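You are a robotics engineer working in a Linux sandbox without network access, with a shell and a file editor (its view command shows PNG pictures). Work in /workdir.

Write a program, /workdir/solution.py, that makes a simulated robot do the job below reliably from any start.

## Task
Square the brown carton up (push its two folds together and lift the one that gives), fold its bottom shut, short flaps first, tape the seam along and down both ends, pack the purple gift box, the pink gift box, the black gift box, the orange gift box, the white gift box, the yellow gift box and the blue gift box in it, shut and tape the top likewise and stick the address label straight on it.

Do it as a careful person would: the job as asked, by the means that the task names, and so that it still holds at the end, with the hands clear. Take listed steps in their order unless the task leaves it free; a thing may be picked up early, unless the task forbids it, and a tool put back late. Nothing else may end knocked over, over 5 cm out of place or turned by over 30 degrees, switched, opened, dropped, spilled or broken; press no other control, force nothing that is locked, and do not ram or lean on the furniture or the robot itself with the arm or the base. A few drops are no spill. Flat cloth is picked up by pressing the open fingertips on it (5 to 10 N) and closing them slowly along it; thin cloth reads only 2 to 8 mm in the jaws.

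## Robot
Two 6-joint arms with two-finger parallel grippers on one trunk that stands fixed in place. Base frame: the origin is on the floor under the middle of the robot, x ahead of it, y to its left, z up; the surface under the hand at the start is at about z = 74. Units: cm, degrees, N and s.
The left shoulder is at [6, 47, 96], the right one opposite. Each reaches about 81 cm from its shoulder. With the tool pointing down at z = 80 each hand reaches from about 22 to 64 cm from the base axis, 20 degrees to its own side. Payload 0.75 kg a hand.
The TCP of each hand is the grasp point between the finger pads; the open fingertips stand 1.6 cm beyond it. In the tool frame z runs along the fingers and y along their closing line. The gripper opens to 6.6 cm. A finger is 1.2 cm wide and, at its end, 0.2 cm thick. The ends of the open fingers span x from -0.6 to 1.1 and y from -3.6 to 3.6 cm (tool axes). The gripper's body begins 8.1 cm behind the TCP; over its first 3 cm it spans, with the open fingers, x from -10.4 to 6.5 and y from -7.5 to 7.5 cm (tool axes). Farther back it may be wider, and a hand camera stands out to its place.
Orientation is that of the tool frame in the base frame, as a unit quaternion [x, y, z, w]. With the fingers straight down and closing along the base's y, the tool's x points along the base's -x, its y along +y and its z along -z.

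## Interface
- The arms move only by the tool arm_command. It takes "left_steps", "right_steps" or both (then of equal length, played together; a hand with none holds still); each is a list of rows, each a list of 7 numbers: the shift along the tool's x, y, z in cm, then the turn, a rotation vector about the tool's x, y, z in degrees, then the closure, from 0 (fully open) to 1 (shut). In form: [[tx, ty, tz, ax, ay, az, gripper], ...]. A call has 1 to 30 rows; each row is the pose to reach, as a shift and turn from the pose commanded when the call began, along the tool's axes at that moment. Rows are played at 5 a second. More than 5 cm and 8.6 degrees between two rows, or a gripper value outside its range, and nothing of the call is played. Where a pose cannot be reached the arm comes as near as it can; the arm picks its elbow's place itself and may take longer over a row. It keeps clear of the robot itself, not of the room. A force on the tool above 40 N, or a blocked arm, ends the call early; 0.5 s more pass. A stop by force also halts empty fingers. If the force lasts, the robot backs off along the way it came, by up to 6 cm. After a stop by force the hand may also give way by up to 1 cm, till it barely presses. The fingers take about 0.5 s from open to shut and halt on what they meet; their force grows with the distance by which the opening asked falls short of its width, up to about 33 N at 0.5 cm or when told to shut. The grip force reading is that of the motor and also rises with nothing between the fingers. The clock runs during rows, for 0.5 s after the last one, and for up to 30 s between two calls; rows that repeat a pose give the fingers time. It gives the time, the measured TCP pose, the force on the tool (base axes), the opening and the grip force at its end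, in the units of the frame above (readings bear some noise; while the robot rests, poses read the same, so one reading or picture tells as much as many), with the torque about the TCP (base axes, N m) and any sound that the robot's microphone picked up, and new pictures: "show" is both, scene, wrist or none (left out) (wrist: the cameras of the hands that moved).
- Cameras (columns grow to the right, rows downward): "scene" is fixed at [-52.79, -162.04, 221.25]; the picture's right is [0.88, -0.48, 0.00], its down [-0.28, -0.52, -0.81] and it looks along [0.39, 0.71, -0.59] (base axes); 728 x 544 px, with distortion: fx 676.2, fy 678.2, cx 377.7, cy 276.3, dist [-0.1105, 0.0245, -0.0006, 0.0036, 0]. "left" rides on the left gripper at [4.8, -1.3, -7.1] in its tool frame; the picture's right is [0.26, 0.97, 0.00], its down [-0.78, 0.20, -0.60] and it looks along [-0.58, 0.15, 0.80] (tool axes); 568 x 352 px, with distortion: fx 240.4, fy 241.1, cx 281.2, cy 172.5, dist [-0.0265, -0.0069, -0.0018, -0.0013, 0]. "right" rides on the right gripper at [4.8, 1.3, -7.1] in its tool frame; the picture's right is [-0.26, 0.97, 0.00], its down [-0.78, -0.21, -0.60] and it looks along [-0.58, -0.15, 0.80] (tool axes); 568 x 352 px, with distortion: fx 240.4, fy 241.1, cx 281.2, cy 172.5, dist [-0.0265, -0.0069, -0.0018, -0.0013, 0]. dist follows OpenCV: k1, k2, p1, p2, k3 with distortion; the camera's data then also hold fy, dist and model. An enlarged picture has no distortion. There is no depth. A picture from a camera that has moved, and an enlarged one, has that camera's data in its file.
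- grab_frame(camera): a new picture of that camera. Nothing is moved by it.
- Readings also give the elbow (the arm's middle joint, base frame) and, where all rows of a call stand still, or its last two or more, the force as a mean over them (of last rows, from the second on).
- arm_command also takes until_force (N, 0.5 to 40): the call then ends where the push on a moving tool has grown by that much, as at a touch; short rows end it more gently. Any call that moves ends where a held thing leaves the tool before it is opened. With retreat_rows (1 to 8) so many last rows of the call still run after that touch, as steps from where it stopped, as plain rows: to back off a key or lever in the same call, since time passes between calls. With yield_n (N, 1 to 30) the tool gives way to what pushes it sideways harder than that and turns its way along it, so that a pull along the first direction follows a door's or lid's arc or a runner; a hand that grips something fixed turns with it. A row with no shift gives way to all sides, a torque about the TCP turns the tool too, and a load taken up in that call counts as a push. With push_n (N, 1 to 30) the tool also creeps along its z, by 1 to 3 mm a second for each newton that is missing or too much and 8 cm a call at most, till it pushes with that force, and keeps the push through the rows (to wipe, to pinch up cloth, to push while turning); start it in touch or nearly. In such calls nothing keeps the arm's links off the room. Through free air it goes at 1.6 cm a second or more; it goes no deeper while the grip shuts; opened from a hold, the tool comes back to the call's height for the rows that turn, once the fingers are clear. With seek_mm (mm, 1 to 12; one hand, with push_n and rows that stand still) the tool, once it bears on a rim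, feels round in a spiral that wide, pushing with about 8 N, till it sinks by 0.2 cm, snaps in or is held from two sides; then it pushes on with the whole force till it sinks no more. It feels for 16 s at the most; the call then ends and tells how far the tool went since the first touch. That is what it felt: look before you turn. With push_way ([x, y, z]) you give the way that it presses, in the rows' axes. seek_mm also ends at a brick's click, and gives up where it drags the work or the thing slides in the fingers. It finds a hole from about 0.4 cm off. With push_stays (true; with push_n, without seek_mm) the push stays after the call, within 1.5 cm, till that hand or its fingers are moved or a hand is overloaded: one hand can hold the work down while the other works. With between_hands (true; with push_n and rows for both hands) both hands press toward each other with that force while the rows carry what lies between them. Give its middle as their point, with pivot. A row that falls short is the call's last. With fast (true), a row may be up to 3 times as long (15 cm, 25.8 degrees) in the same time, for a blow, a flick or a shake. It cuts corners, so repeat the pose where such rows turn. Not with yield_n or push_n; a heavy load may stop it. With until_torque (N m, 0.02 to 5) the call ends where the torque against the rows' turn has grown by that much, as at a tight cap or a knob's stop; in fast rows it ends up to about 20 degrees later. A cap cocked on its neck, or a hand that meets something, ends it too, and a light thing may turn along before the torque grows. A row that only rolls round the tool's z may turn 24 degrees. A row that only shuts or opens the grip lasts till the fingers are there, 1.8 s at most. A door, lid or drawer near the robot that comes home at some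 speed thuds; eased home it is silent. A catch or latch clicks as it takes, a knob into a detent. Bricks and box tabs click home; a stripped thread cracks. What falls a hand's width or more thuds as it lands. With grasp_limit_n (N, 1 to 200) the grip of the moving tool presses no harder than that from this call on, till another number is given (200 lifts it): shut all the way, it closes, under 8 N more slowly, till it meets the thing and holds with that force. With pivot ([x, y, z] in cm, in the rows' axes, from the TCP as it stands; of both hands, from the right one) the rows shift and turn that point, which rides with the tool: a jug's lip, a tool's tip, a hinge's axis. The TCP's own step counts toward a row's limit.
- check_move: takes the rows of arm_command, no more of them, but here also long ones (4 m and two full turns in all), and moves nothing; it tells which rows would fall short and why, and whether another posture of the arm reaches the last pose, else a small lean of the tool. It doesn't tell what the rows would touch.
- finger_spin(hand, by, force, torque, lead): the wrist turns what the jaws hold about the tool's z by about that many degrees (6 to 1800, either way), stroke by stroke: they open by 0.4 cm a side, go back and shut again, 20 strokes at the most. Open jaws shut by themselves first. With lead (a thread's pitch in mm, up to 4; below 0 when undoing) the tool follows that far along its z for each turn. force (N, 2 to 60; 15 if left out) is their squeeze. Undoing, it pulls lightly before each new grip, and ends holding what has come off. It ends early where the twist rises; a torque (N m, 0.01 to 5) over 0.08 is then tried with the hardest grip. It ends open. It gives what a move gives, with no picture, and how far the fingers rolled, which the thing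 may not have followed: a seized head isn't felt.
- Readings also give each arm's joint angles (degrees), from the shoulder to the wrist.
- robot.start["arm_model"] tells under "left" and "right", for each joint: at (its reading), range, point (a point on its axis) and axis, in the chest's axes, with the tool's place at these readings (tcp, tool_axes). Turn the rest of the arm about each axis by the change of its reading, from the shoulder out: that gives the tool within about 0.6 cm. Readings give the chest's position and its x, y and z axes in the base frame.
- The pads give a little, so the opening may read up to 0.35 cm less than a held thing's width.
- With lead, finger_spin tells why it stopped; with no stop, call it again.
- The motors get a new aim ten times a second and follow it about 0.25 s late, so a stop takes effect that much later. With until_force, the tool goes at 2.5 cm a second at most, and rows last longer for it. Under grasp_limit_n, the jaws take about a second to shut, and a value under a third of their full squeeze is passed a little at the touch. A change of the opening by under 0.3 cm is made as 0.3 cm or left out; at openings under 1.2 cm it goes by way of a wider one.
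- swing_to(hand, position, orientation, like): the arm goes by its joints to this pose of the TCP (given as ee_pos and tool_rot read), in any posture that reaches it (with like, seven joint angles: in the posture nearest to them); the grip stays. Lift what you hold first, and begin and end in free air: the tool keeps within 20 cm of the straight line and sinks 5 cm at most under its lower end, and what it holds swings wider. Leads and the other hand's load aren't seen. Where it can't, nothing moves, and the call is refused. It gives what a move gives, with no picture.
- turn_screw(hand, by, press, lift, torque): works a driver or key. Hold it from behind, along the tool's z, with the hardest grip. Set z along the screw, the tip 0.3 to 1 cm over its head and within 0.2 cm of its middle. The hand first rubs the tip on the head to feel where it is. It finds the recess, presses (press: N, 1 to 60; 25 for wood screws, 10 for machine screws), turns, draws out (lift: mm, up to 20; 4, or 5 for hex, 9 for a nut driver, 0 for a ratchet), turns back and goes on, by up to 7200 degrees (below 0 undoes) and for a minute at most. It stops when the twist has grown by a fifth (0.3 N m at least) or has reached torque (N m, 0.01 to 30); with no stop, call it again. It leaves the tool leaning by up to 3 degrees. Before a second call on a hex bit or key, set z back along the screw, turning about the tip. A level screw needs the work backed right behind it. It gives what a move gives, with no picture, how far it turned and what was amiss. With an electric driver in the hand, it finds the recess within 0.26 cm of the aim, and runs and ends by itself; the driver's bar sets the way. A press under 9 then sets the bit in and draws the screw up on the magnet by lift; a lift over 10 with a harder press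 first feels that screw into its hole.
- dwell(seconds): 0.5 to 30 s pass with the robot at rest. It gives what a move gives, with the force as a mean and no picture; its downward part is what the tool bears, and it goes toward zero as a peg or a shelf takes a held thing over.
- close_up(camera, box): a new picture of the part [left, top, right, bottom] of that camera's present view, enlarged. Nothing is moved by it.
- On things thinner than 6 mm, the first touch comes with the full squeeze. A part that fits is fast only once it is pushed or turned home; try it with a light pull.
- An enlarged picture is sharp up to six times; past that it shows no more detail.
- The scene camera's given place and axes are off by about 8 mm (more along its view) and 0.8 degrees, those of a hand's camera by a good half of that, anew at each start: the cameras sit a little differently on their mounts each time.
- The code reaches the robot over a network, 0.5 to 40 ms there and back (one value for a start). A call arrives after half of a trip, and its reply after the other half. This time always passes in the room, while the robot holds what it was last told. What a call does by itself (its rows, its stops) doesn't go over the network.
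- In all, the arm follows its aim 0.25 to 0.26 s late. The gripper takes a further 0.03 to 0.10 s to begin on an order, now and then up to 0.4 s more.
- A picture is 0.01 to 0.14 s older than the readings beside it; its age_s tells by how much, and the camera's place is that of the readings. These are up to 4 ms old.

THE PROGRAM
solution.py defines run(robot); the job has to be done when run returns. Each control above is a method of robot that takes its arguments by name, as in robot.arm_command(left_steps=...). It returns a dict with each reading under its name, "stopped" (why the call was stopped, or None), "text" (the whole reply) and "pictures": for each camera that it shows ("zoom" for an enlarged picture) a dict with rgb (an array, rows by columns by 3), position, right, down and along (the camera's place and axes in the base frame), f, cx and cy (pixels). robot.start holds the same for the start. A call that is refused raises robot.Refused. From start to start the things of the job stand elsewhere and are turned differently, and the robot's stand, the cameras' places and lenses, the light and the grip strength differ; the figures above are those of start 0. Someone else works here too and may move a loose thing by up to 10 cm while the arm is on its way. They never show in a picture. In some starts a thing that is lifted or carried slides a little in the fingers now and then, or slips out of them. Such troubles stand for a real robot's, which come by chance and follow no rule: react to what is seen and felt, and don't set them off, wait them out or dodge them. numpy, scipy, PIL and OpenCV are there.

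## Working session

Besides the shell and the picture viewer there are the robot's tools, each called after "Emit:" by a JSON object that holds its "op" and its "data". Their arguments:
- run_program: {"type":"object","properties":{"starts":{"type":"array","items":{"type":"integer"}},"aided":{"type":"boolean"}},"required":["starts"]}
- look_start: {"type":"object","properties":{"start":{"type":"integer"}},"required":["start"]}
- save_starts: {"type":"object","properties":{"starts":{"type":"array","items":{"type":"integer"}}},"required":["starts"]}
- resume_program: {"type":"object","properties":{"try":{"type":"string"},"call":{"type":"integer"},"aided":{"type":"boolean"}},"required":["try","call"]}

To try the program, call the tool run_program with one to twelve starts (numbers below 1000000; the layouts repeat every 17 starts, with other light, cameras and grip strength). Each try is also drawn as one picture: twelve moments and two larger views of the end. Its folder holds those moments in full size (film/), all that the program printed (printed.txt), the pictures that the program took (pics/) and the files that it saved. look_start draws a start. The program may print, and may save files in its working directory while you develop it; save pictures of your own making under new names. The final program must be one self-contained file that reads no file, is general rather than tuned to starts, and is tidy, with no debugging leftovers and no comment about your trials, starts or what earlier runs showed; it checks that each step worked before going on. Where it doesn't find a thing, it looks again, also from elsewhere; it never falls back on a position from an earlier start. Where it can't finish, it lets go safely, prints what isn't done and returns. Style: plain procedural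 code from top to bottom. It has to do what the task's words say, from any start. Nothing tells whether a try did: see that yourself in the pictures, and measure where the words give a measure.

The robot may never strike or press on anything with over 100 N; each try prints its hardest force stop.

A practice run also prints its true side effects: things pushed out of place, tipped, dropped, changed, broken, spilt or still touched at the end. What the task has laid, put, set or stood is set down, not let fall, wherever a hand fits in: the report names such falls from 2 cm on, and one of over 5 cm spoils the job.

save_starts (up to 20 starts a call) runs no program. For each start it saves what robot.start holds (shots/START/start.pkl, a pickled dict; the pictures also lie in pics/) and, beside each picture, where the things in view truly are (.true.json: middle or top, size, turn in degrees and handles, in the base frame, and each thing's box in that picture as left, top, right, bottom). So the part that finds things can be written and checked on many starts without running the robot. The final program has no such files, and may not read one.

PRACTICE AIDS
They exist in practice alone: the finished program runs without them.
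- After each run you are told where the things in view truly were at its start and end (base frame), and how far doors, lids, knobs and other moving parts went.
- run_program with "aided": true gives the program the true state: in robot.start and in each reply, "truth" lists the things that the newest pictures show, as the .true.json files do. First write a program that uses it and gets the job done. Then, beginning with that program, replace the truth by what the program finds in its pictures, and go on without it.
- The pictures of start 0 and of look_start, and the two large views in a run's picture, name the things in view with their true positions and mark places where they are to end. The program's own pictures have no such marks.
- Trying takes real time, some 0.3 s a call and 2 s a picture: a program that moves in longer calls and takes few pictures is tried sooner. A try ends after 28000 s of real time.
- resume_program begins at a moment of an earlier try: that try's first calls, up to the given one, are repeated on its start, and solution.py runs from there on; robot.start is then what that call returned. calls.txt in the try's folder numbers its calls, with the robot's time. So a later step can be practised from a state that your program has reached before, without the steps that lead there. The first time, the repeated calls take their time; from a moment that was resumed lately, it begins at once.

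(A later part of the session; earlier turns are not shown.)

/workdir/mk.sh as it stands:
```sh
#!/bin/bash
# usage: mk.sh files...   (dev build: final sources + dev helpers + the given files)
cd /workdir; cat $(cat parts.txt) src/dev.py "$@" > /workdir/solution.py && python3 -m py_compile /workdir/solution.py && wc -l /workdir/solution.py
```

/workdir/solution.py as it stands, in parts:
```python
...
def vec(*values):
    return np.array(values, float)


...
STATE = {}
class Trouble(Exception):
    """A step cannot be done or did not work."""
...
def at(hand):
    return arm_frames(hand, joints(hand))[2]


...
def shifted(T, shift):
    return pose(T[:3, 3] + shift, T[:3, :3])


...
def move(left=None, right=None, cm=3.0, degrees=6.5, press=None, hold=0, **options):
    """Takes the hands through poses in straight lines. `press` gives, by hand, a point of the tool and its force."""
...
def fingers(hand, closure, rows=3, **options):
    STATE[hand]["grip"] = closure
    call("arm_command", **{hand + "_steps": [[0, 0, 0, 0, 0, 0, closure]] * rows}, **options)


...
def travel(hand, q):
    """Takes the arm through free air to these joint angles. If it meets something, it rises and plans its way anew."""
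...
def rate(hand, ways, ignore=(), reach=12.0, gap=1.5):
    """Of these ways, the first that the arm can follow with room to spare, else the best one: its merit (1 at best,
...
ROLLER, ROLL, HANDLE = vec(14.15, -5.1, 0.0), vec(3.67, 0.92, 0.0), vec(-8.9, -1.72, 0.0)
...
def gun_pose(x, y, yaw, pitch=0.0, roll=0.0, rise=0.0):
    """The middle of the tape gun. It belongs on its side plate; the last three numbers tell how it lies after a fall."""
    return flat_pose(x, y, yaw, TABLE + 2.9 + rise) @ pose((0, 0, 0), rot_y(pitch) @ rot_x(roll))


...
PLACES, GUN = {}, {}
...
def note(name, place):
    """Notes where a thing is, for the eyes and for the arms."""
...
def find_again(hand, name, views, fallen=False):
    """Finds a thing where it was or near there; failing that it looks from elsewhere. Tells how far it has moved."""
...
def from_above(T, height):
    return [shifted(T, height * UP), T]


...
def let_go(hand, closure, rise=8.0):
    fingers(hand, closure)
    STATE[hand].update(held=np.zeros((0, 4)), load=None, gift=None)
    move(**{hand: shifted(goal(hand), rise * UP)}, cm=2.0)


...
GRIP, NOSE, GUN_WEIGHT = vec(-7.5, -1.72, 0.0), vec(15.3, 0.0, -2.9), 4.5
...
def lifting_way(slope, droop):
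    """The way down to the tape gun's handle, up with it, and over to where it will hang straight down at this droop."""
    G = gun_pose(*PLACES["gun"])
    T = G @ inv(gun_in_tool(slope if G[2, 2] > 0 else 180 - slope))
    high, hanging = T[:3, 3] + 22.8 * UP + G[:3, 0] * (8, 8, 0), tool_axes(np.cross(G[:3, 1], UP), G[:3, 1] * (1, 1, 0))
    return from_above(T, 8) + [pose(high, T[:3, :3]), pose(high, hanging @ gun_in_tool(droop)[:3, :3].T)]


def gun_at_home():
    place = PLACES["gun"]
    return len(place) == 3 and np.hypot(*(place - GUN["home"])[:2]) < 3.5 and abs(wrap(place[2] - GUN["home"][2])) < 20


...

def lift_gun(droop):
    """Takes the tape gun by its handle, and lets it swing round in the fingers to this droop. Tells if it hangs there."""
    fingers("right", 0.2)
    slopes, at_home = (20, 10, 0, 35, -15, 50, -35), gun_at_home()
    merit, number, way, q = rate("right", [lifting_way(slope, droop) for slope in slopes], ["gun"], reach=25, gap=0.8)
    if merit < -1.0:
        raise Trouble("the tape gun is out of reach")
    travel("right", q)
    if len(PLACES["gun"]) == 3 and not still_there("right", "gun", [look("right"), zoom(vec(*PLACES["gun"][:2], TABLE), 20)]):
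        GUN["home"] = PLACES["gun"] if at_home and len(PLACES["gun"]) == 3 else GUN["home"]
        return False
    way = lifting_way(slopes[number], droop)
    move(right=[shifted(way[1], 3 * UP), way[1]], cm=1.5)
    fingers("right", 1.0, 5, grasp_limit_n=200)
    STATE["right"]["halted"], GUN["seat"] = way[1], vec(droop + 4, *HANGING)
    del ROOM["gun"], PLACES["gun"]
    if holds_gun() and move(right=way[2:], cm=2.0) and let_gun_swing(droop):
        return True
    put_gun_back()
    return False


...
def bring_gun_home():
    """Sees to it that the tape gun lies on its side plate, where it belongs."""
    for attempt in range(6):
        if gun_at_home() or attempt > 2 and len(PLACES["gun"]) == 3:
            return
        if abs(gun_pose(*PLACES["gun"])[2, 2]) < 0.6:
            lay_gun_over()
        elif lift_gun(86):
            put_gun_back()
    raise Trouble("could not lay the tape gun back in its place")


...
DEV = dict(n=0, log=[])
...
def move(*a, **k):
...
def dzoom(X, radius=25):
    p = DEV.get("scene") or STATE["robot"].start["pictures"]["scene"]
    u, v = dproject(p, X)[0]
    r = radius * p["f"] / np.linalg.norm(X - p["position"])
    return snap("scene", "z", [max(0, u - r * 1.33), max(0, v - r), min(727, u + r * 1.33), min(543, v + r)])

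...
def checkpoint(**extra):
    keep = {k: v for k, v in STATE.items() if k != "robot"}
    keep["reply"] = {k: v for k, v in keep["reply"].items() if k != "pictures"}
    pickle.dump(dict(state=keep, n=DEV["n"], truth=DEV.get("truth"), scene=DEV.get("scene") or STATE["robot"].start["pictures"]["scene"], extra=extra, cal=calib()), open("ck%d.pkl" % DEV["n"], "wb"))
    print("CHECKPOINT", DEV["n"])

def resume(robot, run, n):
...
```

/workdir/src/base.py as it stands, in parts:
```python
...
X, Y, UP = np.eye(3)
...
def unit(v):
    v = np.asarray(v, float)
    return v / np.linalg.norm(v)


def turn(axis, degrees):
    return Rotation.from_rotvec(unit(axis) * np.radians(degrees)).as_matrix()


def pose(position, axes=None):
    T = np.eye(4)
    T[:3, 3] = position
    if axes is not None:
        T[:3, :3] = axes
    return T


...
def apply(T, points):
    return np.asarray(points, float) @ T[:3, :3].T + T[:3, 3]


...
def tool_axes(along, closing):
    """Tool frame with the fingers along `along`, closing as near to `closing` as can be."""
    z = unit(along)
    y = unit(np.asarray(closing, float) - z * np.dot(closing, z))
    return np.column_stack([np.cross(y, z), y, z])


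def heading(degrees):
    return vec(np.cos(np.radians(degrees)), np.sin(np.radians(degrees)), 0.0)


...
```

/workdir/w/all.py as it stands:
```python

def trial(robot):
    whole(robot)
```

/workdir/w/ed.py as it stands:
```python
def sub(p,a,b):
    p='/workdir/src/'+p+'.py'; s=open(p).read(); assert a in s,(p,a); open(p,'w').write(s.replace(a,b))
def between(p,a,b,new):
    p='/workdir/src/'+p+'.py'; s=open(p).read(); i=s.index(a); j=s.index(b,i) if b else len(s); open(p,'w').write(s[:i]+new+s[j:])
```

View /workdir/w/m.png

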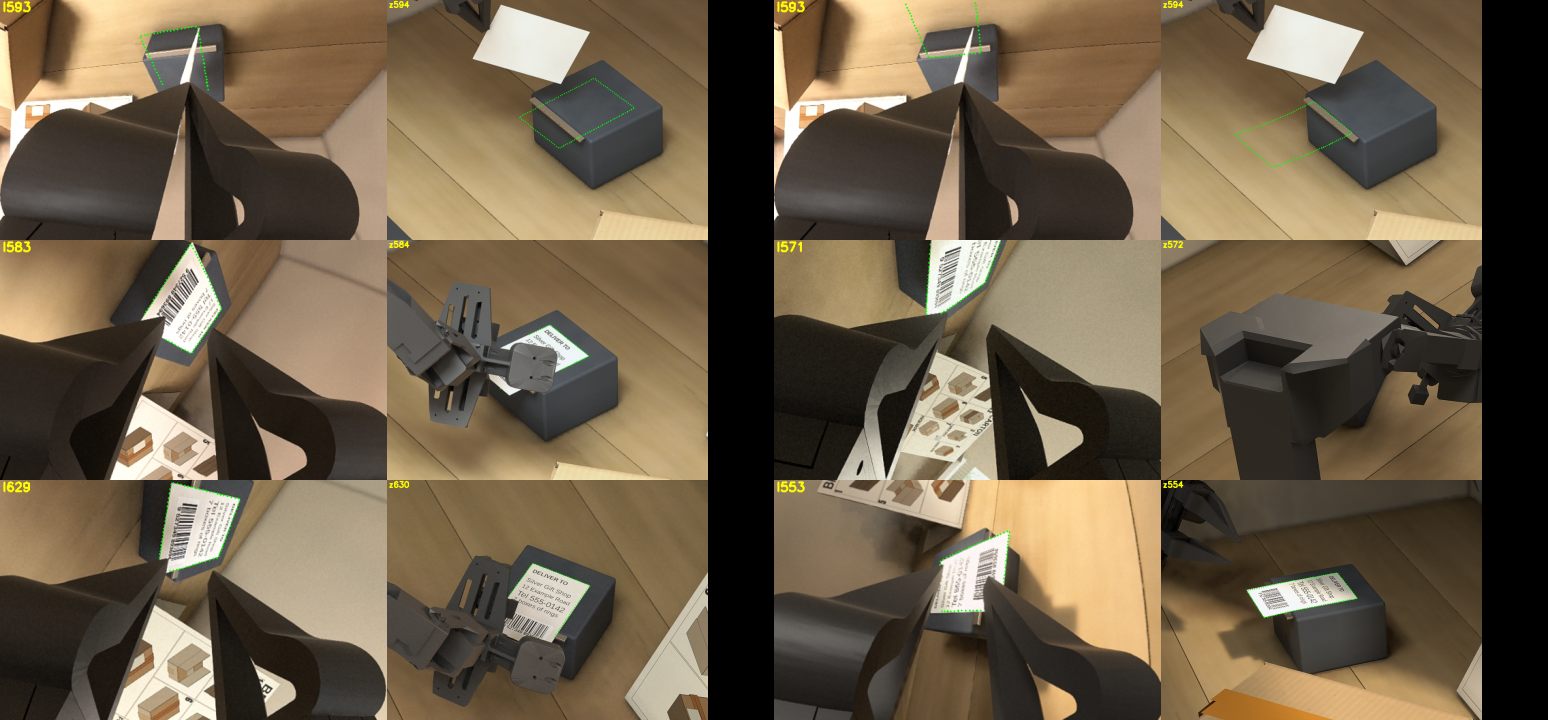

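```bash
cd /workdir && cat w/slope.py | head -30; grep -n "^def rate" -A36 src/room.py; grep -n "^def gun_pose" -A14 src/shapes.py; grep -n "^def gun_solids" -A16 src/shapes.py; grep -n "ROLLER\b.*=\|^HANDLE\|^ROLL" src/*.py | head
```

```text
import sys,pickle,numpy as np
sys.path.insert(0,'/workdir'); import solution as S
from solution import *
class R: start=None
S.DEV['start']=sys.argv[2]; S.resume(R,int(sys.argv[1]),int(sys.argv[3]))
names=[n for n,s in ROOM.items() if n not in SHELL for _ in s]+['self']
print(CARTON['numbers'].round(1), GUN['seat'], PLACES['easel'])
for droop in (130,136,142,148,154):
    carry_gun(vec(droop,*HANGING)); out=[]
    for first,last in ((-6, -6), (-5, 0), (-2, 4), (2, 8), (8, 13)):
        h=-0.7; way=[rolling(*p,BESIDE) for p in [(18, h + 4, first), (16, h, first), (11, h - 0.5, first), (11, -6.4, last), (16, -6.4, last)]]
        g=gauge('right',(*SHELL,'left')); best=(-99,)
        for ps,m in follow('right',way):
            G=np.min([g(q) for q in ps],0); P=np.array(ps); lim=np.minimum(P-JOINT_LOW,JOINT_HIGH-P).min(0)
            best=max(best,(round(min(m/6,G.min()),2),'m%.0f(j%d) g%.1f(%s)'%(m,lim.argmin(),G.min(),names[G.argmin()][:5])))
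        out.append('%3d: %s'%(first,best[-1]))
    print(droop,' | '.join(out))
print(way[2][:3,3].round(1), way[2][:3,2].round(2))
166:def rate(hand, ways, ignore=(), reach=12.0, gap=1.5):
167-    """Of these ways, the first that the arm can follow with room to spare, else the best one: its merit (1 at best,
168-    below 0 if it cannot be followed), its number, the way itself and the posture that it begins in."""
169-    gaps, best = gauge(hand, ignore), (-9.0, None, None, None)
170-    for number, way in enumerate(ways):
171-        for postures, margin in follow(hand, way):
172-            if margin > -2.8 and margin / reach > best[0]:
173-                merit = min(margin / reach, min(gaps(q).min() for q in postures) / gap, 1.0)
174-                best = max(best, (merit - sweep(joints(hand), postures[0]) / 5000, number, way, postures[0]), key=lambda item: item[0])
175-        if best[0] > 0.93:
176-            break
177-    return best
178-
179-
180-def choose(hand, ways, ignore=(), reach=12.0, gap=1.5):
181-    merit, _, way, q = rate(hand, ways, ignore, reach, gap)
182-    if merit < -0.3:
183-        raise Trouble("the %s hand cannot get there" % hand)
184-    return way, q
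185-
186-
187-def set_out(hand, ways, ignore=(), reach=12.0, gap=1.5):
188-    """Chooses one of the ways and takes the arm to its first pose."""
189-    way, q = choose(hand, ways, ignore, reach, gap)
190-    travel(hand, q)
191-    return way
192-
193-
194-def set_out_both(ways, ignore=(), reach=12.0, gap=1.5):
195-    """Chooses a way for each hand, so that the two can be played together, and takes the arms to their first poses."""
196-    rated = [sorted((rate(hand, [way], (*ignore, other(hand)), reach, gap) for way in ways[hand]), key=lambda item: -round(item[0], 1))[:8]
197-             for hand in HANDS]
198-    bodies = [[np.array([arm_balls(hand, posture(hand, T, item[3])[0]) for T in item[2]]) for item in items if item[0] > -0.3]
199-              for hand, items in zip(HANDS, rated)]
200-    best = -0.3, None
201-    for left, a in zip(rated[0], bodies[0]):
202-        for right, b in zip(rated[1], bodies[1]):
38:def gun_pose(x, y, yaw, pitch=0.0, roll=0.0, rise=0.0):
39-    """The middle of the tape gun. It belongs on its side plate; the last three numbers tell how it lies after a fall."""
40-    return flat_pose(x, y, yaw, TABLE + 2.9 + rise) @ pose((0, 0, 0), rot_y(pitch) @ rot_x(roll))
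41-
42-
43-def lying_gun_solids(*place):
44-    return gun_solids(gun_pose(*place))
45-
46-
47-def feeder_solids(x, y, yaw):
48-    """The feeder, and the label that it offers toward its -y."""
49-    T = flat_pose(x, y, yaw)
50-    return [block(T, (-5.9, -5.0, 0), (5.9, 5.8, 7.3)), block(T, (-3.8, -8.3, 7.48), (3.8, 3.1, 7.5))]
51-
52-
29:def gun_solids(T):
30-    """The tape gun about its middle: x from the handle to the roller, z along the roll's axis, away from the side plate."""
31-    angles = np.radians(np.arange(16) // 4 * 90 + np.tile((10, 35, 55, 80), 4))
32-    ring = np.column_stack([np.cos(angles), np.sin(angles)])
33-    handle = prism(T @ pose(HANDLE, np.roll(np.eye(3), 1, 0)), 0.7 * ring + np.sign(ring) * (0.45, 0.9), -6.35, 6.35)
34-    plate = prism(T, [(-3.8, -3.1), (9.6, -4.55), (9.6, -1.5), (3.7, 2.6), (-3.8, 2.25)], -2.9, -2.65)
35-    return [handle, drum(T, ROLL, 5.4, -2.4, 2.4), drum(T, ROLL, 3.78, 2.3, 2.42), drum(T, ROLLER, 1.2, -2.6, 2.6, 16), plate]
36-
37-
38-def gun_pose(x, y, yaw, pitch=0.0, roll=0.0, rise=0.0):
39-    """The middle of the tape gun. It belongs on its side plate; the last three numbers tell how it lies after a fall."""
40-    return flat_pose(x, y, yaw, TABLE + 2.9 + rise) @ pose((0, 0, 0), rot_y(pitch) @ rot_x(roll))
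41-
42-
43-def lying_gun_solids(*place):
44-    return gun_solids(gun_pose(*place))
45-
src/shapes.py:6:ROLLER, ROLL, HANDLE = vec(14.15, -5.1, 0.0), vec(3.67, 0.92, 0.0), vec(-8.9, -1.72, 0.0)
```

```bash
cd /workdir && sed -n 28,260p src/room.py
```

```text
def furnish():
    """The robot's stand, the table and the walls, as blocks that the arms keep out of."""
    here = np.eye(4)
    ROOM.update(table=[block(here, (10, -120, 60), (100, 90, TABLE))],
                room=[block(here, (85, -120, 60), (100, 90, 200)), block(here, (-40, 64, 60), (100, 90, 200))],
                neighbour=[block(here, (20, -120, 60), (100, -66, 92)), block(here, (55, -120, 60), (100, -62, 112))],
                stand=stand_solids(1.5))


def hand_balls(hand):
    """Balls that cover the hand, in the tool's frame: a centre and a radius each."""
    half = opening(hand) / 2
    fingers_ = [(0.25 + edge * (0.25 + 0.18 * back), side * (half + 0.1 + 0.17 * back), 1.6 - back, 0.3 + 0.19 * back)
                for side in (1, -1) for edge in (1, -1) for back in (0.25, 1.2, 2.3, 3.6, 5.0, 6.6)]
    rail = [(0, y, -8.8, 2.4) for y in (-5.6, -2.8, 0, 2.8, 5.6)]
    return np.array(fingers_ + rail + [(4.8, -1.3 * SIDE[hand], -8.2, 2.5), (-8.5, 0, -12, 3.4), (-4.5, 0, -12.3, 3),
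                                       (0, 0, -13, 3.8), (0, 0, -19, 4)])


def balls_along(first, last, count, radius):
    return np.column_stack([np.linspace(first, last, count), np.full(count, radius)])


def arm_balls(hand, q):
    """Balls that cover the hand, what it holds and the arm, in the base frame; the last five are the arm's foot."""
    elbow, wrist, T = arm_frames(hand, q)
    balls = np.vstack([hand_balls(hand), STATE[hand]["held"]])
    knee = SHOULDER[hand] + rot_z(-SIDE[hand] * q[0]) @ rot_y(q[1]) @ UP * 30
    return np.vstack([np.column_stack([apply(T, balls[:, :3]), balls[:, 3]]), balls_along(wrist, elbow, 7, 4.5)[1:],
                      balls_along(knee, SHOULDER[hand], 7, 4.0)[:6], balls_along(SHOULDER[hand], SHOULDER[hand] - 8 * UP, 2, 8.5)])


def other(hand):
    return HANDS[hand == "left"]


def ruler(blocks):
    """A function that tells the gaps between each of these blocks and some balls."""
    blocks = np.array(blocks)
    edges = np.stack([blocks[:, 0, 1], blocks[:, 0, 3], blocks[:, 1, 0]], 1) - blocks[:, :1, 0]
    centres, sizes = blocks.mean((1, 2)), np.linalg.norm(edges, axis=2)
    axes = (edges / sizes[..., None]).transpose(0, 2, 1)

    def gaps(balls):
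        beyond = np.abs((balls[:, :3] - centres[:, None]) @ axes) - sizes[:, None] / 2
        return np.linalg.norm(beyond.clip(0), axis=2) + beyond.max(2).clip(max=0) - balls[:, 3]

    return gaps


def blocks_but(ignore):
    return [solid for name, solids in ROOM.items() if name not in ignore for solid in solids]


def gauge(hand, ignore=()):
    """A function that tells, for joint angles, the gap between this arm and each block, and last the other arm or its own foot."""
    outside, beside = ruler(blocks_but(ignore)), arm_balls(hand, joints(hand))[-2:]
    if other(hand) not in ignore:
        beside = np.vstack([beside, arm_balls(other(hand), joints(other(hand))) + (0, 0, 0, 1)])

    def gaps(q):
        balls = arm_balls(hand, q)[:-5]
        apart = np.linalg.norm(balls[:, None, :3] - beside[:, :3], axis=2) - balls[:, 3:] - beside[:, 3]
        return np.append(outside(balls).min(1), apart.min())

    return gaps


def sweep(a, b):
    """About how far the hand goes between two postures, in cm."""
    return np.abs(b - a) @ vec(0.9, 0.9, 0.7, 0.35, 0.35, 0.2)


def lever(hand, q):
    """How far out from the line between the finger pads the hand's load hangs."""
    axes, load = arm_frames(hand, q)[2][:3, :3], STATE[hand]["load"]
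    return 0.0 if load is None else abs(np.cross(axes @ load[0], UP) @ axes[:, 1])


def stops_between(hand, first, last, count):
    """Postures scattered about the way between two others, those that make the shortest detour first."""
    chance = np.random.default_rng(count)
    stops, ends = [], [arm_frames(hand, q)[2] for q in (first, last)]
    for t, wide in zip(chance.uniform(-0.2, 1.2, count).clip(0, 1), chance.uniform(0.2, 1.3, count)):
        between, T = first + t * (last - first), shifted(blend(*ends, t), wide * (12 * UP + 10 * chance.normal(size=3)))
        stops += [between + wide * chance.normal(size=6) * (25, 30, 30, 30, 30, 25), posture(hand, T, between)[0]]
    stops = [q for q in stops if (q > JOINT_LOW + 12).all() and (q < JOINT_HIGH - 4).all() and abs(q[4]) > 10 and 25 < q[2] < 150]
    return sorted(stops, key=lambda q: sweep(first, q) + sweep(q, last))


def route(hand, first, last):
    """Postures by which the arm gets from one to the other without touching anything or letting a load swing in the fingers.
    Chains of stops grow from both ends till two of them meet."""
    room = gauge(hand)
    gaps = lambda q: np.append(room(q), BERTH + 5 - lever(hand, q))
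    free = lambda a, b: all((gaps(q) >= need).all() for q in np.linspace(a, b, 3 + int(sweep(a, b) / 2.5)))
    for berth, count in ((BERTH, 700), (1.5, 2000)):
        need, trees = np.minimum(berth, np.minimum(gaps(first), gaps(last)) - 0.3), ([[first]], [[last]])
        if free(first, last):
            return [last]
        for stop in (q for q in stops_between(hand, first, last, count) if (gaps(q) >= need + berth / 3).all()):
            nearest = [tree[:1] + sorted(tree[1:], key=lambda chain: sweep(chain[-1], stop) + 8 * len(chain))[:5] for tree in trees]
            ahead, behind = (next((chain + [stop] for chain in chains if free(chain[-1], stop)), None) for chains in nearest)
            if ahead and behind:
                return ahead[1:] + behind[-2::-1]
            for tree, chain in zip(trees, (ahead, behind)):
                tree += [chain] if chain else []
    raise Trouble("the %s arm has no free way" % hand)


def glide(hand, first, last):
    """Swings between two postures; in parts where the tool would stray far from the straight line, or the robot finds no way."""
    postures = np.linspace(first, last, 13)
    path = np.array([arm_frames(hand, q)[2][:3, 3] for q in postures])
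    stray = np.linalg.norm(path - np.linspace(path[0], path[-1], 13), axis=1).max()
    if stray < 14 and path[:, 2].min() > path[[0, -1], 2].min() - 3:
        try:
            return swing(hand, last) or halt([hand])
        except STATE["robot"].Refused:
            if sweep(first, last) < 15:
                return move(**{hand: [arm_frames(hand, q)[2] for q in postures[3::3]]})
    middle = next((postures[k] for k in (6, 5, 7, 4, 8) if abs(postures[k, 4]) > 10), postures[6])
    return glide(hand, first, middle) and glide(hand, middle, last)


def travel(hand, q):
    """Takes the arm through free air to these joint angles. If it meets something, it rises and plans its way anew."""
    for attempt in range(3):
        stops = [joints(hand)] + route(hand, joints(hand), q)
        if all(glide(hand, first, last) for first, last in zip(stops, stops[1:])):
            return
        if "force" in STATE["stop"] or "blocked" in STATE["stop"]:
            if attempt or posture(hand, shifted(at(hand), 5 * UP), joints(hand))[1] < 0:
                break
            move(**{hand: shifted(at(hand), 5 * UP)}, cm=1.0)
    raise Trouble("the %s arm met something on its way" % hand)


def rate(hand, ways, ignore=(), reach=12.0, gap=1.5):
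    """Of these ways, the first that the arm can follow with room to spare, else the best one: its merit (1 at best,
    below 0 if it cannot be followed), its number, the way itself and the posture that it begins in."""
    gaps, best = gauge(hand, ignore), (-9.0, None, None, None)
    for number, way in enumerate(ways):
        for postures, margin in follow(hand, way):
            if margin > -2.8 and margin / reach > best[0]:
                merit = min(margin / reach, min(gaps(q).min() for q in postures) / gap, 1.0)
                best = max(best, (merit - sweep(joints(hand), postures[0]) / 5000, number, way, postures[0]), key=lambda item: item[0])
        if best[0] > 0.93:
            break
    return best


def choose(hand, ways, ignore=(), reach=12.0, gap=1.5):
    merit, _, way, q = rate(hand, ways, ignore, reach, gap)
    if merit < -0.3:
        raise Trouble("the %s hand cannot get there" % hand)
    return way, q


def set_out(hand, ways, ignore=(), reach=12.0, gap=1.5):
    """Chooses one of the ways and takes the arm to its first pose."""
    way, q = choose(hand, ways, ignore, reach, gap)
    travel(hand, q)
    return way


def set_out_both(ways, ignore=(), reach=12.0, gap=1.5):
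    """Chooses a way for each hand, so that the two can be played together, and takes the arms to their first poses."""
    rated = [sorted((rate(hand, [way], (*ignore, other(hand)), reach, gap) for way in ways[hand]), key=lambda item: -round(item[0], 1))[:8]
             for hand in HANDS]
    bodies = [[np.array([arm_balls(hand, posture(hand, T, item[3])[0]) for T in item[2]]) for item in items if item[0] > -0.3]
              for hand, items in zip(HANDS, rated)]
    best = -0.3, None
    for left, a in zip(rated[0], bodies[0]):
        for right, b in zip(rated[1], bodies[1]):
            apart = np.linalg.norm(a[:, :, None, :3] - b[:, None, :, :3], axis=3) - a[:, :, None, 3] - b[:, None, :, 3]
            merit = min(left[0], right[0], apart.min() / 1.5)
            best = (merit, (left, right)) if merit > best[0] + 0.08 else best
    if best[1] is None:
        raise Trouble("the hands cannot get there together")
    for hand, item in zip(HANDS, best[1]):
        travel(hand, item[3])
    return [item[2] for item in best[1]]


def facing(hand, place, along, roll=0.0):
    """Tool axes with the fingers this way and the camera toward the shoulder, then rolled."""
    outward = unit((np.asarray(place) - SHOULDER[hand]) * (1, 1, 0))
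    return tool_axes(along, np.cross(UP, outward)) @ rot_z(roll)
```

```bash
cd /workdir && cat > w/reach.py <<'EOF'
import sys,pickle,numpy as np,time
sys.path.insert(0,'/workdir'); import solution as S
from solution import *
class R: start=None
S.DEV['start']='412'; S.resume(R,154,617)
STATE['right']['held']=np.zeros((0,4)); STATE['right']['load']=None
STATE['reply']['right_grip_width']=5.3
print(GUN['home'],PLACES['easel'],PLACES.keys())
slopes=(20, 10, 0, 35, -15, 50, -35)
part=int(sys.argv[1])
for k,(x,y) in enumerate(((52,-42),(52,-32),(42,-38),(62,-38),(62,-25),(32,-35),(45,-50),(68,-45))):
  if k%2!=part: continue
  for face in (0,180):
    out=[]
    for yaw in range(-180,180,30):
        place=vec(x,y,yaw) if not face else vec(x,y,yaw,0,180,-0.4)
        note('gun',place)
        m=rate("right", [lifting_way(s, 86) for s in slopes], ["gun"], reach=25, gap=0.8)[0]
        m2=rate("right", [lifting_way(s, 86)[:2] for s in slopes], ["gun"], reach=25, gap=0.8)[0]
        out.append('%4.1f/%4.1f'%(m,m2))
    print((x,y),face,' '.join(out),flush=True)
EOF
python3 w/reach.py 0 > w/o0.txt & python3 w/reach.py 1 > w/o1.txt; wait; cat w/o0.txt w/o1.txt
```

```text
[ 50.52 -37.58   2.29] [ 74.22 -11.86   0.04] dict_keys(['easel', 'feeder', 'gun'])
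(52, -42) 0  0.1/ 0.8  0.7/ 1.0  0.9/ 0.9  1.0/ 1.0  1.0/ 1.0  1.0/ 1.0  1.0/ 1.0  1.0/ 1.0  1.0/ 1.0  1.0/ 1.0  1.0/ 1.0  1.0/ 1.0
(52, -42) 180  1.0/ 1.0  1.0/ 1.0  1.0/ 1.0  1.0/ 1.0  1.0/ 1.0  1.0/ 1.0  0.1/ 0.6  0.7/ 1.0  1.0/ 1.0  1.0/ 1.0  1.0/ 1.0  1.0/ 1.0
(42, -38) 0  0.5/ 0.6  0.4/ 0.4  1.0/ 1.0  1.0/ 1.0  1.0/ 1.0  1.0/ 1.0  1.0/ 1.0  1.0/ 1.0  1.0/ 1.0  1.0/ 1.0  1.0/ 1.0  0.9/ 0.9
(42, -38) 180  0.9/ 0.9  1.0/ 1.0  1.0/ 1.0  1.0/ 1.0  1.0/ 1.0  1.0/ 1.0  0.5/ 0.9  0.3/ 0.7  1.0/ 1.0  1.0/ 1.0  1.0/ 1.0  1.0/ 1.0
(62, -25) 0 -9.0/ 0.4 -9.0/ 0.2 -9.0/ 0.5 -9.0/ 0.4 -9.0/ 0.4 -9.0/ 1.0 -9.0/ 1.0 -9.0/ 1.0 -9.0/ 1.0 -9.0/ 0.4 -9.0/-9.0 -9.0/ 0.2
(62, -25) 180 -9.0/ 0.5 -9.0/ 0.5 -9.0/ 0.3 -9.0/-9.0 -9.0/-9.0 -9.0/ 0.7 -9.0/ 1.0 -9.0/ 0.7 -9.0/ 1.0 -9.0/ 0.7 -9.0/ 0.3 -9.0/ 0.5
(45, -50) 0 -9.0/-9.0  1.0/ 1.0  1.0/ 1.0  1.0/ 1.0  1.0/ 1.0  0.9/ 1.0  1.0/ 0.9  1.0/ 1.0  1.0/ 1.0  1.0/ 1.0  1.0/ 1.0  1.0/ 1.0
(45, -50) 180  1.0/ 1.0  1.0/ 1.0  1.0/ 1.0  1.0/ 1.0  1.0/ 1.0  1.0/ 1.0 -9.0/-0.0  1.0/ 1.0  1.0/ 1.0  1.0/ 1.0  1.0/ 1.0  1.0/ 1.0
[ 50.52 -37.58   2.29] [ 74.22 -11.86   0.04] dict_keys(['easel', 'feeder', 'gun'])
(52, -32) 0  0.6/ 1.0  0.2/ 0.8  1.0/ 1.0  1.0/ 1.0  1.0/ 1.0  1.0/ 1.0  1.0/ 1.0  1.0/ 1.0  1.0/ 1.0  1.0/ 1.0  1.0/ 1.0  1.0/ 1.0
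(52, -32) 180  1.0/ 1.0  1.0/ 1.0  1.0/ 1.0  1.0/ 1.0  1.0/ 1.0  1.0/ 1.0  0.6/ 1.0  0.2/ 0.7  1.0/ 1.0  1.0/ 1.0  1.0/ 1.0  1.0/ 1.0
(62, -38) 0  0.2/ 0.6  0.6/ 0.8  0.7/ 0.8  0.4/ 0.7 -9.0/ 1.0 -9.0/ 1.0 -9.0/ 1.0 -9.0/ 1.0 -9.0/ 1.0 -9.0/ 0.5 -9.0/ 0.4 -9.0/ 0.6
(62, -38) 180 -9.0/ 0.8 -9.0/ 0.7 -9.0/ 0.5 -9.0/ 0.3 -9.0/ 0.7 -9.0/ 1.0  0.2/ 1.0  0.6/ 1.0  0.7/ 1.0  0.3/ 0.8  0.1/ 0.7 -9.0/ 0.8
(32, -35) 0  1.0/ 1.0 -9.0/-9.0  1.0/ 1.0  1.0/ 1.0  1.0/ 1.0  1.0/ 1.0  1.0/ 1.0  1.0/ 1.0  1.0/ 1.0  1.0/ 1.0  1.0/ 1.0  1.0/ 1.0
(32, -35) 180  1.0/ 1.0  1.0/ 1.0  1.0/ 1.0  1.0/ 1.0  1.0/ 1.0  1.0/ 1.0  0.9/ 1.0 -9.0/-2.5  0.8/ 0.8  1.0/ 1.0  1.0/ 1.0  1.0/ 1.0
(68, -45) 0 -9.0/-0.0 -9.0/ 0.4 -9.0/ 0.3 -9.0/-9.0 -9.0/ 0.7 -9.0/ 1.0 -9.0/ 1.0 -9.0/ 1.0 -9.0/ 0.3 -9.0/-9.0 -9.0/-9.0 -9.0/ 0.1
(68, -45) 180 -9.0/ 0.3 -9.0/ 0.1 -9.0/-9.0 -9.0/-9.0 -9.0/ 0.3 -9.0/ 1.0 -9.0/ 0.3 -9.0/ 1.0 -9.0/ 0.5 -9.0/-9.0 -9.0/ 0.2 -9.0/ 0.3
```

```bash
cd /workdir && cat odd.sh; grep -n "def find_again" -A32 src/*.py | cut -d- -f3- | head -60; grep -n "def find_fallen_gun" -A36 src/*.py | cut -d- -f3-; grep -c "left the tool" runs/1[345]*/printed.txt | grep -v ":0"; sed 's/ *$//' runs/153_start412/printed.txt | tail -32 | cut -c1-170
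```

```text
#!/bin/bash
# usage: odd.sh RUN : one line a start, with whatever was out of the ordinary
for d in /workdir/runs/$(printf %03d $1)_start*; do f=$d/printed.txt
echo "$(basename $d): $(grep -c 'ALL DONE' $f) done; t=$(grep '^==' $f | tail -1 | sed 's/.*t=//; s/ .*//'); gun $(grep -c '^gun' $f) tape $(grep -c '^tape' $f) insp $(grep -c '^inspect' $f) gl $(grep -c '^glance' $f) pk $(grep -c '^packed' $f) | $(grep '^lies' $f | sed 's/  */ /g' | tr '\n' ' ') $(grep -E '^(stopped|LOST|While|TROUBLE|Traceback)' $f | grep -v 'changed by as much' | sed 's/stopped: stopped//; s/(the readings.*//; s/; the commanded.*//' | cut -c1-170 | tr '\n' ';')"
done
src/gifts.py:39:def find_again(hand, name, views, fallen=False):
    """Finds a thing where it was or near there; failing that it looks from elsewhere. Tells how far it has moved."""
    was, carton = PLACES[name][:2], sum((ROOM.get(part, []) for part in SHELL), [])
    rounds = ((2.0, None), (13, None if name in GIFTS else (-30, 20, 0)), (15, (0, 10, 0)), (20, (70, 30, 60)), (70, (-70, 30, -60)))
    for reach, style in rounds[2 * fallen:]:
        if style:
            views = views + look_around(hand, name, reach, style)
        if name in GIFTS:
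            found = gifts_near(views, name, reach, carton, fallen or reach > 15)
        elif name == "gun" and (fallen or reach > 15):
            found = {name: find_fallen_gun(views, lying_about(but=[name]) + carton) if reach > 15 else None}
        else:
            found = {name: find(views, name, lying_about(but=[name]) + carton, was, reach)}
        if found.get(name) is not None:
            for thing, place in found.items():
                note(thing, place)
            return np.hypot(*(PLACES[name][:2] - was))
    raise Trouble("the %s is not to be found" % title(name))


def still_there(hand, name, views):
    """Looks once more at a thing that the hand is poised over, and tells if it has stayed within 2 cm of its place."""
    poised = STATE[hand]["q"]
    if find_again(hand, name, views) > 2.0:
        return False
    if STATE[hand]["q"] is not poised:
        travel(hand, poised)
    return True


def title(name):
    return name + " gift box" if name in GIFTS else dict(gun="tape gun", feeder="label feeder").get(name, name)

src/survey.py:263:def find_fallen_gun(views, others):
    """The place of the tape gun, however it has come to lie, or None."""
    maps, fits = [gun_colours(view) for view in views], []
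    cells = (PLAN[::5, ::5].reshape(-1, 1, 3) + np.arange(TABLE + 1, TABLE + 25, 1.25)[:, None] * UP).reshape(-1, 3)
    handles = cells[np.argsort(-colour_scores(views, maps, cells[:, None], [0]))[:300]]
    for lie in ((0, 0), (0, 180), (3, 90), (50, -90), (-20, -90)):
        for G, score in gun_by_colour(views, maps, handles, lie):
            for _ in range(2):
                numbers, _, share = fit_edges(views, lambda x: gun_solids(G @ nudge(x)), np.zeros(6), (1, 1, 1, 15, 6, 6),
                                              (12, 7, 4, 2), others=others)
                G = G @ nudge(numbers)
            fits.append((share, score, G))
    share, score, G = max(fits, key=lambda fit: fit[0] + 3 * fit[1])
    place = vec(*G[:2, 3], *Rotation.from_matrix(G[:3, :3]).as_euler("ZYX", degrees=True), G[2, 3] - TABLE - 2.9)
    print("fallen", place.round(1), " ".join("%.2f/%.2f" % fit[:2] for fit in sorted(fits, key=lambda fit: -fit[0] - 3 * fit[1])[:4]))
    if share < 0.5 or share + 3 * score < 0.65:
        return None
    return place[:3] if (np.abs(place[3:]) < (6, 10, 1.2)).all() else place


def find_things(views):
    """Notes the places of the things that show, the large ones first, since they hide the others."""
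    rough = search(views, easel_solids, varied(vec(68, -4, 0), 2, range(-24, 25, 4)), 16, 1.5)[0]
    rough = search(views, easel_solids, varied(rough, 2, range(-3, 4)), 2, 0.5)[0]
    PLACES.clear()
    PLACES["easel"] = fit_edges(views, lambda x: easel_solids(*x), rough, (1, 1, 3))[0]
    for name in ("feeder", "gun", "carton"):
        others = solids_at(PLACES) + stand_solids()
        PLACES.update(find_gifts(views, GIFTS, others) if name == "carton" else {})
        place = find(views, name, others)
        PLACES.update({} if place is None else {name: place})


def solids_at(places):
    return [solid for name, place in places.items() for solid in MODELS[name](*place)]


runs/130_start209/printed.txt:3
runs/135_start301/printed.txt:1
runs/135_start308/printed.txt:1
runs/141_start336/printed.txt:1
runs/141_start337/printed.txt:1
runs/146_start334/printed.txt:1
runs/148_start407/printed.txt:2
runs/151_start407/printed.txt:2
runs/153_start412/printed.txt:2
inspect [ 35.9  -2.  -51.2   2.   -1.6  -1.1 106.1 106.3] [np.float64(0.74)]
== 3 crease_short_flaps t=224 CHECKPOINT 142
glance [ 36.1  -1.8 -52.8   0.9  90.1  91.6 106.4 106.5] 0.71
== 4 fold_long_flaps t=249 CHECKPOINT 155
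gun [133.1   0.9   1.1  -0.3   0.3] 0.2 0.71
gun [134.1   1.    1.   -0.5   0.3] 0.2 0.71
gun [135.    1.5   1.2  -0.1  -0.8] 0.4 0.68
   press -9.6 -4.9 [-1.7 -0.  -0.1] 2.24
   press -8.9 -4.9 [-1.7  0.  -0.1] 2.28
   press -8.2 -4.9 [-2.  -0.1 -0.1] 2.32
   press -7.6 -4.9 [-2.5 -0.2 -0.2] 2.33
   press -7.6 -3.0 [-2.4 -0.3 -0.1] 2.34
   press -7.6 -1.2 [-2.4 -0.3 -0.1] 2.34
gun [134.9   1.7   1.3  -0.3   0.5] 0.3 0.71
glance [ 36.   -1.9 -52.5   1.7  90.3  89.2 106.1 104.1] 0.65
glance [ 36.   -1.8 -52.6   1.9  90.7  89.8 106.6 106.6] 0.71
glance [ 36.   -1.9 -52.9   1.8  88.9  88.5 106.1 106.3] 0.51
   slope (-6, -6) 0.9722710392528655
gun [134.8   1.7   1.8   0.3  -0.6] 0.3 0.69
   press 13.0 -0.7 [1.  0.6 0.7] 2.18
   press 12.3 -0.7 [1.6 0.9 1. ] 2.18
   press 12.3 -0.7 [1.6 0.9 1.1] 2.18
   press 12.3 -2.9 [1.6 1.  0.9] 2.18
   press 12.3 -4.6 [1.6 1.  0.9] 2.18
   press 12.3 -5.9 [1.6 1.  0.9] 2.18
gun [136.6   1.6   1.5  -0.5  -2.1] 0.3 0.69
230 swing_to stopped stopped (right hand): the held thing left the tool; the commanded pose is now the measured one
stopped: stopped (right hand): the held thing left the tool; the commanded pose is now the measured one
fallen [ 70.5 -20.3 -96.2  -3.  176.4  -0.3] 0.50/0.18 0.50/0.18 0.27/0.16 0.25/0.16
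TROUBLE 250 the tape gun is out of reach ['whole', 'tape_shut', 'tape_seam', 'bring_gun_home', 'lift_gun']
CHECKPOINT 250
```

```bash
cd /workdir && grep -B3 "^fallen" runs/1[2345]*/printed.txt | grep -v "press\|^--" | cut -c1-190 | sed 's/runs.//; s/.printed.txt//' | tail -50; ls runs | sed 's/_.*//' | uniq -c | tail -32 | tr '\n' ';'
```

```text
130_start209-gun [136.5  -0.2   1.5  -0.4  -0.3] 0.2 0.71
130_start209-156 swing_to stopped stopped (right hand): the held thing left the tool; the commanded pose is now the measured one
130_start209-stopped: stopped (right hand): the held thing left the tool; the commanded pose is now the measured one
130_start209:fallen [ 34.6 -26.9 -13.4   0.2   0.2   0.1] 0.87/0.27 0.26/0.31 0.24/0.32 0.18/0.31
130_start209-gun [89.7 -0.3  1.  -0.3 -1.7] 0.3 0.65
130_start209-gun [89.9 -0.3  1.1 -0.3 -1.5] 0.2 0.68
130_start209-stopped: stopped in row 9 (right hand): the held thing left the tool; the commanded pose is now the measured one
130_start209:fallen [ 41.1 -41.    7.4   0.2   0.3   0.1] 0.85/0.41 0.85/0.41 0.85/0.34 0.48/0.33
141_start336-glance [ 36.6  -1.6 -51.2   1.5  89.1  90.4  98.9  99. ] 0.75
141_start336-== 4 fold_long_flaps t=263 CHECKPOINT 154
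141_start336-stopped: stopped in row 5 (right hand): the held thing left the tool; the commanded pose is now the measured one
141_start336:fallen [ 40.  -24.5  -6.1  -0.    0.3   0.1] 0.85/0.47 0.43/0.49 0.43/0.49 0.43/0.49
141_start337-inspect [ 35.8  -4.3 -59.5  -1.6  87.5  79.2  98.  103.6] [np.float64(0.58)]
141_start337-tape {'left': True, 'right': False, 'top': True}
141_start337-stopped: stopped in row 15 (right hand): the held thing left the tool; the commanded pose is now the measured one
141_start337:fallen [ 35.6 -23.4   9.8  -4.7 177.9  -0.2] 0.66/0.15 0.66/0.15 0.66/0.14 0.44/0.12
146_start334-gun [146.6   1.2   1.2  -0.4  -1.2] 0.2 0.57
146_start334-stopped: stopped in row 4 (right hand): the held thing left the tool; the commanded pose is now the measured one
146_start334:fallen [ 52.5 -33.3   0.6  -2.7 175.3   0.2] 0.52/0.16 0.52/0.15 0.49/0.05 0.51/0.04
150_start407:fallen [ 33.3 -40.1 -38.3  -0.4  -0.2   0.1] 0.87/0.06 0.86/0.06 0.30/0.03 0.29/0.03
153_start412-gun [136.6   1.6   1.5  -0.5  -2.1] 0.3 0.69
153_start412-230 swing_to stopped stopped (right hand): the held thing left the tool; the commanded pose is now the measured one
153_start412-stopped: stopped (right hand): the held thing left the tool; the commanded pose is now the measured one
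153_start412:fallen [ 70.5 -20.3 -96.2  -3.  176.4  -0.3] 0.50/0.18 0.50/0.18 0.27/0.16 0.25/0.16
      1 128;      1 129;      1 130;      1 131;      1 132;      1 133;      1 134;     10 135;      1 136;      1 137;     10 138;      1 139;     10 140;     10 141;      1 142;      1 143;      1 144;      1 145;      1 146;     10 147;      1 148;      1 149;      1 150;      1 151;     10 152;      2 153;      1 154;      1 155;      1 156;      1 157;      1 158;      1 159;
```

```bash
cd /workdir && grep -n "^def from_above" -A4 src/*.py; grep -n "^def tool_axes" -A6 src/base.py; grep -n "^def let_go" -A10 src/*.py;  grep -n "^def look_around" -A22 src/*.py | cut -d- -f3-; python3 - <<'EOF'
import sys; sys.path.insert(0,'/workdir/w')
from ed import *
sub('tape','''def lift_gun(droop):''','''def dragging_ways(G):
    """The hand comes down on the handle or the roller of the lying tape gun, and draws that toward where it belongs."""
    holds = [(point, side * G[:3, 1]) for point in (GRIP, HANDLE - 3 * X) for side in (1, -1)]
    holds += [(ROLLER, heading(bearing)) for bearing in range(0, 360, 30)]
    ways = []
    for slope, (point, across) in [(slope, hold) for slope in (0, 25, -25, 45, -45) for hold in holds]:
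        T = pose(apply(G, point) + 0.6 * UP, tool_axes(turn(across, slope) @ -UP, across))
        back = (apply(gun_pose(*GUN["home"]), point) - T[:3, 3]) * (1, 1, 0)
        drawn = shifted(T, 0.3 * UP + unit(back) * min(np.linalg.norm(back), 18))
        ways.append(from_above(T, 8) + [drawn, shifted(drawn, 8 * UP)])
    return ways


def drag_gun():
    """Draws the tape gun along the table from a place where it cannot be lifted."""
    merit, _, way, q = rate("right", dragging_ways(gun_pose(*PLACES["gun"])), ["gun"], reach=8, gap=0.8)
    if merit < -1.0:
        raise Trouble("the tape gun is out of reach")
    travel("right", q)
    move(right=way[1], cm=1.5)
    fingers("right", 1.0, 5, grasp_limit_n=200)
    move(right=way[2], cm=1.0)
    note("gun", PLACES["gun"] + np.pad((at("right") - way[1])[:2, 3], (0, len(PLACES["gun"]) - 2)))
    let_go("right", 0.0, 8.0)
    find_again("right", "gun", [], fallen=True)


def lift_gun(droop):''')
sub('tape','''    if merit < -1.0:
        raise Trouble("the tape gun is out of reach")
    travel("right", q)
    if len(PLACES''','''    if merit < -1.0:
        drag_gun()
        return False
    travel("right", q)
    if len(PLACES''')
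sub('tape','''    for attempt in range(6):
        if gun_at_home() or attempt > 2 and''','''    for attempt in range(8):
        if gun_at_home() or attempt > 4 and''')
EOF
cat > w/x7.py <<'EOF'

def trial(robot):
    resume(robot, 153, 250)
    print(PLACES["gun"], GUN["home"])
    bring_gun_home()
    dzoom(vec(55, -30, 76), 30)
    checkpoint()
EOF
./mk.sh w/all.py w/x7.py; cat > w/reach2.py <<'EOF'
import sys,pickle,numpy as np,time
sys.path.insert(0,'/workdir'); import solution as S
from solution import *
class R: start=None
S.DEV['start']='412'; S.resume(R,153,250)
STATE['reply']['right_grip_width']=5.3
print(GUN['home'],PLACES)
t=time.time(); m=rate("right", dragging_ways(gun_pose(*PLACES["gun"])), ["gun"], reach=8, gap=0.8); print(m[0],m[1],time.time()-t)
for x,y in ((62,-25),(68,-35),(75,-35),(68,-20),(22,-25),(25,-38)):
    out=[]
    for yaw in range(-180,180,45):
        place=vec(x,y,yaw); note('gun',place)
        m=rate("right", dragging_ways(gun_pose(*place)), ["gun"], reach=8, gap=0.8)
        out.append('%4.1f(%s)'%m[:2])
    print((x,y),' '.join(out),flush=True)
EOF
python3 w/reach2.py
```

```text
src/gifts.py:78:def from_above(T, height):
src/gifts.py-79-    return [shifted(T, height * UP), T]
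src/gifts.py-80-
src/gifts.py-81-
src/gifts.py-82-def grasp_ways(name, slope, twist=0):
55:def tool_axes(along, closing):
56-    """Tool frame with the fingers along `along`, closing as near to `closing` as can be."""
57-    z = unit(along)
58-    y = unit(np.asarray(closing, float) - z * np.dot(closing, z))
59-    return np.column_stack([np.cross(y, z), y, z])
60-
61-
src/gifts.py:149:def let_go(hand, closure, rise=8.0):
src/gifts.py-150-    fingers(hand, closure)
src/gifts.py-151-    STATE[hand].update(held=np.zeros((0, 4)), load=None, gift=None)
src/gifts.py-152-    move(**{hand: shifted(goal(hand), rise * UP)}, cm=2.0)
src/gifts.py-153-
src/gifts.py-154-
src/gifts.py-155-def ways_down(hand, B):
src/gifts.py-156-    return [from_above(shifted(B, UP), 6)]
src/gifts.py-157-
src/gifts.py-158-
src/gifts.py-159-def setting_ways(hand, K, B, approach):
src/gifts.py:14:def look_around(hand, name, reach, style):
    """Further views of a thing's place: by this hand, and by the scene camera with the arms out of its way, as far as they are free."""
    point = vec(*PLACES[name][:2], TABLE + 2)
    views = [peek(hand, point, *style, distance=33)]
    if name in GIFTS and in_carton(point, reach - 3):
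        views += [peek(hand, carton_now()[:3, 3], style[0] + bearing, tilt, distance=36) for bearing, tilt in ((0, 3), (70, 18), (-70, 18))]
    for arm in HANDS:
        if reach > 15 and not STATE[arm]["busy"]:
            views.append(peek(arm, point, -style[0], 20, distance=40))
            stand_aside(arm, point + disc(12, 6))
    return views + [zoom(point, reach + 5)]


def gifts_near(views, name, reach, carton, fallen):
    """The places of the loose gift boxes around where this one was. After a fall it may lie on its side, or in the carton."""
    was, lies = PLACES[name][:2], {tuple(PLACES[name][3:])}
    loose = [gift for gift in GIFTS if gift in PLACES and np.hypot(*(PLACES[gift][:2] - was)) < reach + 3]
    lies |= {tuple(PLACES[gift][3:]) for gift in loose} | ({(), (1,)} if fallen else set())
    if fallen and in_carton(was, reach):
        lies |= {(tipped, 4 * BOARD + layer * GIFT[2]) for tipped in (0, 1) for layer in range(3)}
    packed = [gift for gift in GIFTS if gift not in PLACES and max(map(len, lies)) > 1]
    found = find_gifts(views, loose + packed, lying_about(but=loose) + carton, was, reach, sorted(lies))
    return {gift: found[gift] for gift in loose if gift in found}
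2840 /workdir/solution.py
[ 50.52 -37.58   2.29] {'easel': array([ 74.22, -11.86,   0.04]), 'feeder': array([ 63.68,  26.22, -89.68]), 'purple': array([34.25, 19.21, 80.59]), 'pink': array([53.56, 35.25,  3.7 ]), 'white': array([ 41.96, -54.23,  75.48]), 'yellow': array([ 56.04, -57.43,  32.18]), 'blue': array([ 68.74, -55.3 ,  67.06]), 'orange': array([35.88, 32.04, 63.22]), 'black': array([41.85, 41.93, 82.27]), 'gun': array([ 70.46, -20.3 , -96.2 ,  -2.98, 176.37,  -0.35])}
0.9740439187888545 62 0.02381134033203125
(62, -25)  1.0(4)  1.0(4)  0.9(16)  1.0(0)  1.0(0)  1.0(0)  1.0(2)  1.0(20)
(68, -35)  1.0(27)  1.0(27)  1.0(27)  1.0(0)  1.0(0)  1.0(0) -0.0(71)  1.0(28)
(75, -35)  1.0(27)  1.0(27)  0.5(69)  0.7(51)  1.0(2)  1.0(19) -9.0(None)  1.0(61)
(68, -20)  1.0(4)  1.0(4)  1.0(27)  1.0(62)  1.0(2)  1.0(2) -9.0(None)  1.0(63)
(22, -25)  1.0(0) -0.9(67) -4.0(45)  1.0(4)  1.0(4)  1.0(52) -1.2(74)  1.0(0)
(25, -38)  1.0(1)  1.0(1) -1.1(23)  1.0(5)  1.0(4)  1.0(4)  1.0(4)  1.0(0)
```

Emit:
{"op": "resume_program", "data": {"try": "153_start412", "call": 250, "aided": true}}

```text
start 412: the program ran to its end; ended at 415 s after 27 calls; force stops 0; side effects: none; picture: runs/160_start412/film.png
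truly, at the start (base frame, cm): purple gift box middle [34.4, 19.1, 75.9], turned -100.0 degrees; brown carton inside top [45.2, 2.5, 82.8], turned -90.0 degrees; pink gift box middle [53.7, 35.1, 75.9], turned -176.0 degrees; black gift box middle [50.8, 21.8, 75.9], turned -122.0 degrees; orange gift box middle [42.2, 23.1, 75.9], turned -117.0 degrees; white gift box middle [42.0, -54.1, 75.9], turned 75.0 degrees; yellow gift box middle [56.1, -57.3, 75.9], turned -148.0 degrees; blue gift box middle [68.8, -55.2, 75.9], turned 67.0 degrees; address label middle [61.2, 26.0, 81.5], turned -90.0 degrees; brown carton back bottom flap middle [40.3, -14.5, 75.2], turned to 0.0 degrees (shut 90.0, open 0.0); brown carton right bottom flap middle [40.7, -18.0, 74.5], turned to -0.0 degrees (shut 90.0, open 0.0); brown carton back wall middle [49.7, -14.5, 75.2], turned to 178.0 degrees (shut 90.0, open 0.0); brown carton left bottom flap middle [40.7, 6.0, 74.9], turned to 0.0 degrees (shut 90.0, open 0.0); brown carton right wall middle [49.7, -18.0, 74.5], turned to 2.0 degrees (shut 90.0, open 0.0); brown carton front bottom flap middle [40.3, 2.5, 74.2], turned to 0.0 degrees (shut 90.0, open 0.0); brown carton left wall middle [49.7, 6.0, 74.9], turned to 2.0 degrees (shut 90.0, open 0.0)
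truly, at the end (base frame, cm): brown carton middle [29.0, -7.1, 87.6], turned -53.0 degrees; brown carton inside top [36.0, -1.9, 92.1], turned -53.0 degrees; pink gift box middle [53.7, 35.1, 75.9], turned -176.0 degrees; black gift box middle [41.9, 41.9, 75.9], turned 172.0 degrees; orange gift box middle [35.9, 31.9, 75.9], turned 153.0 degrees; white gift box middle [42.0, -54.1, 75.9], turned 75.0 degrees; yellow gift box middle [56.1, -57.3, 75.9], turned -148.0 degrees; blue gift box middle [67.5, -63.4, 75.9], turned -171.0 degrees; address label middle [61.2, 26.0, 81.5], turned -90.0 degrees; brown carton back bottom flap middle [39.9, 0.2, 92.7], turned to 90.3 degrees (shut 90.0, open 0.0); brown carton back wall middle [43.3, 2.8, 87.6], turned to 92.3 degrees (shut 90.0, open 0.0); brown carton front bottom flap middle [32.5, -4.5, 92.7], turned to 90.5 degrees (shut 90.0, open 0.0); brown carton right bottom flap middle [41.1, -8.4, 91.4], turned to 102.2 degrees (shut 90.0, open 0.0); label feeder middle [63.8, 26.0, 77.7], turned -90.0 degrees; brown carton right wall middle [43.5, -11.9, 87.6], turned to 87.7 degrees (shut 90.0, open 0.0)
truly, parts that move: brown carton back bottom flap turns from 90 (shut) to 0 (open) degrees: 0 at the start, -4.3 to 90.6 on the way, 90.3 at the end; brown carton right bottom flap turns from 90 (shut) to 0 (open) degrees: -0 at the start, -0 to 163.1 on the way, 102.2 at the end; brown carton back wall turns from 90 (shut) to 0 (open) degrees: 178 at the start, 45 to 178 on the way, 92.3 at the end; brown carton left bottom flap turns from 90 (shut) to 0 (open) degrees: 0 at the start, -0.3 to 162.6 on the way, 102.1 at the end; brown carton right wall turns from 90 (shut) to 0 (open) degrees: 2 at the start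, 2 to 135 on the way, 87.7 at the end; brown carton front bottom flap turns from 90 (shut) to 0 (open) degrees: 0 at the start, -1.5 to 90.6 on the way, 90.5 at the end; brown carton left wall turns from 90 (shut) to 0 (open) degrees: 2 at the start, 2 to 135 on the way, 87.7 at the end; brown carton back top flap turns from 90 (shut) to 0 (open) degrees: 0 at the start, 0 to 1.2 on the way, 1.1 at the end
```

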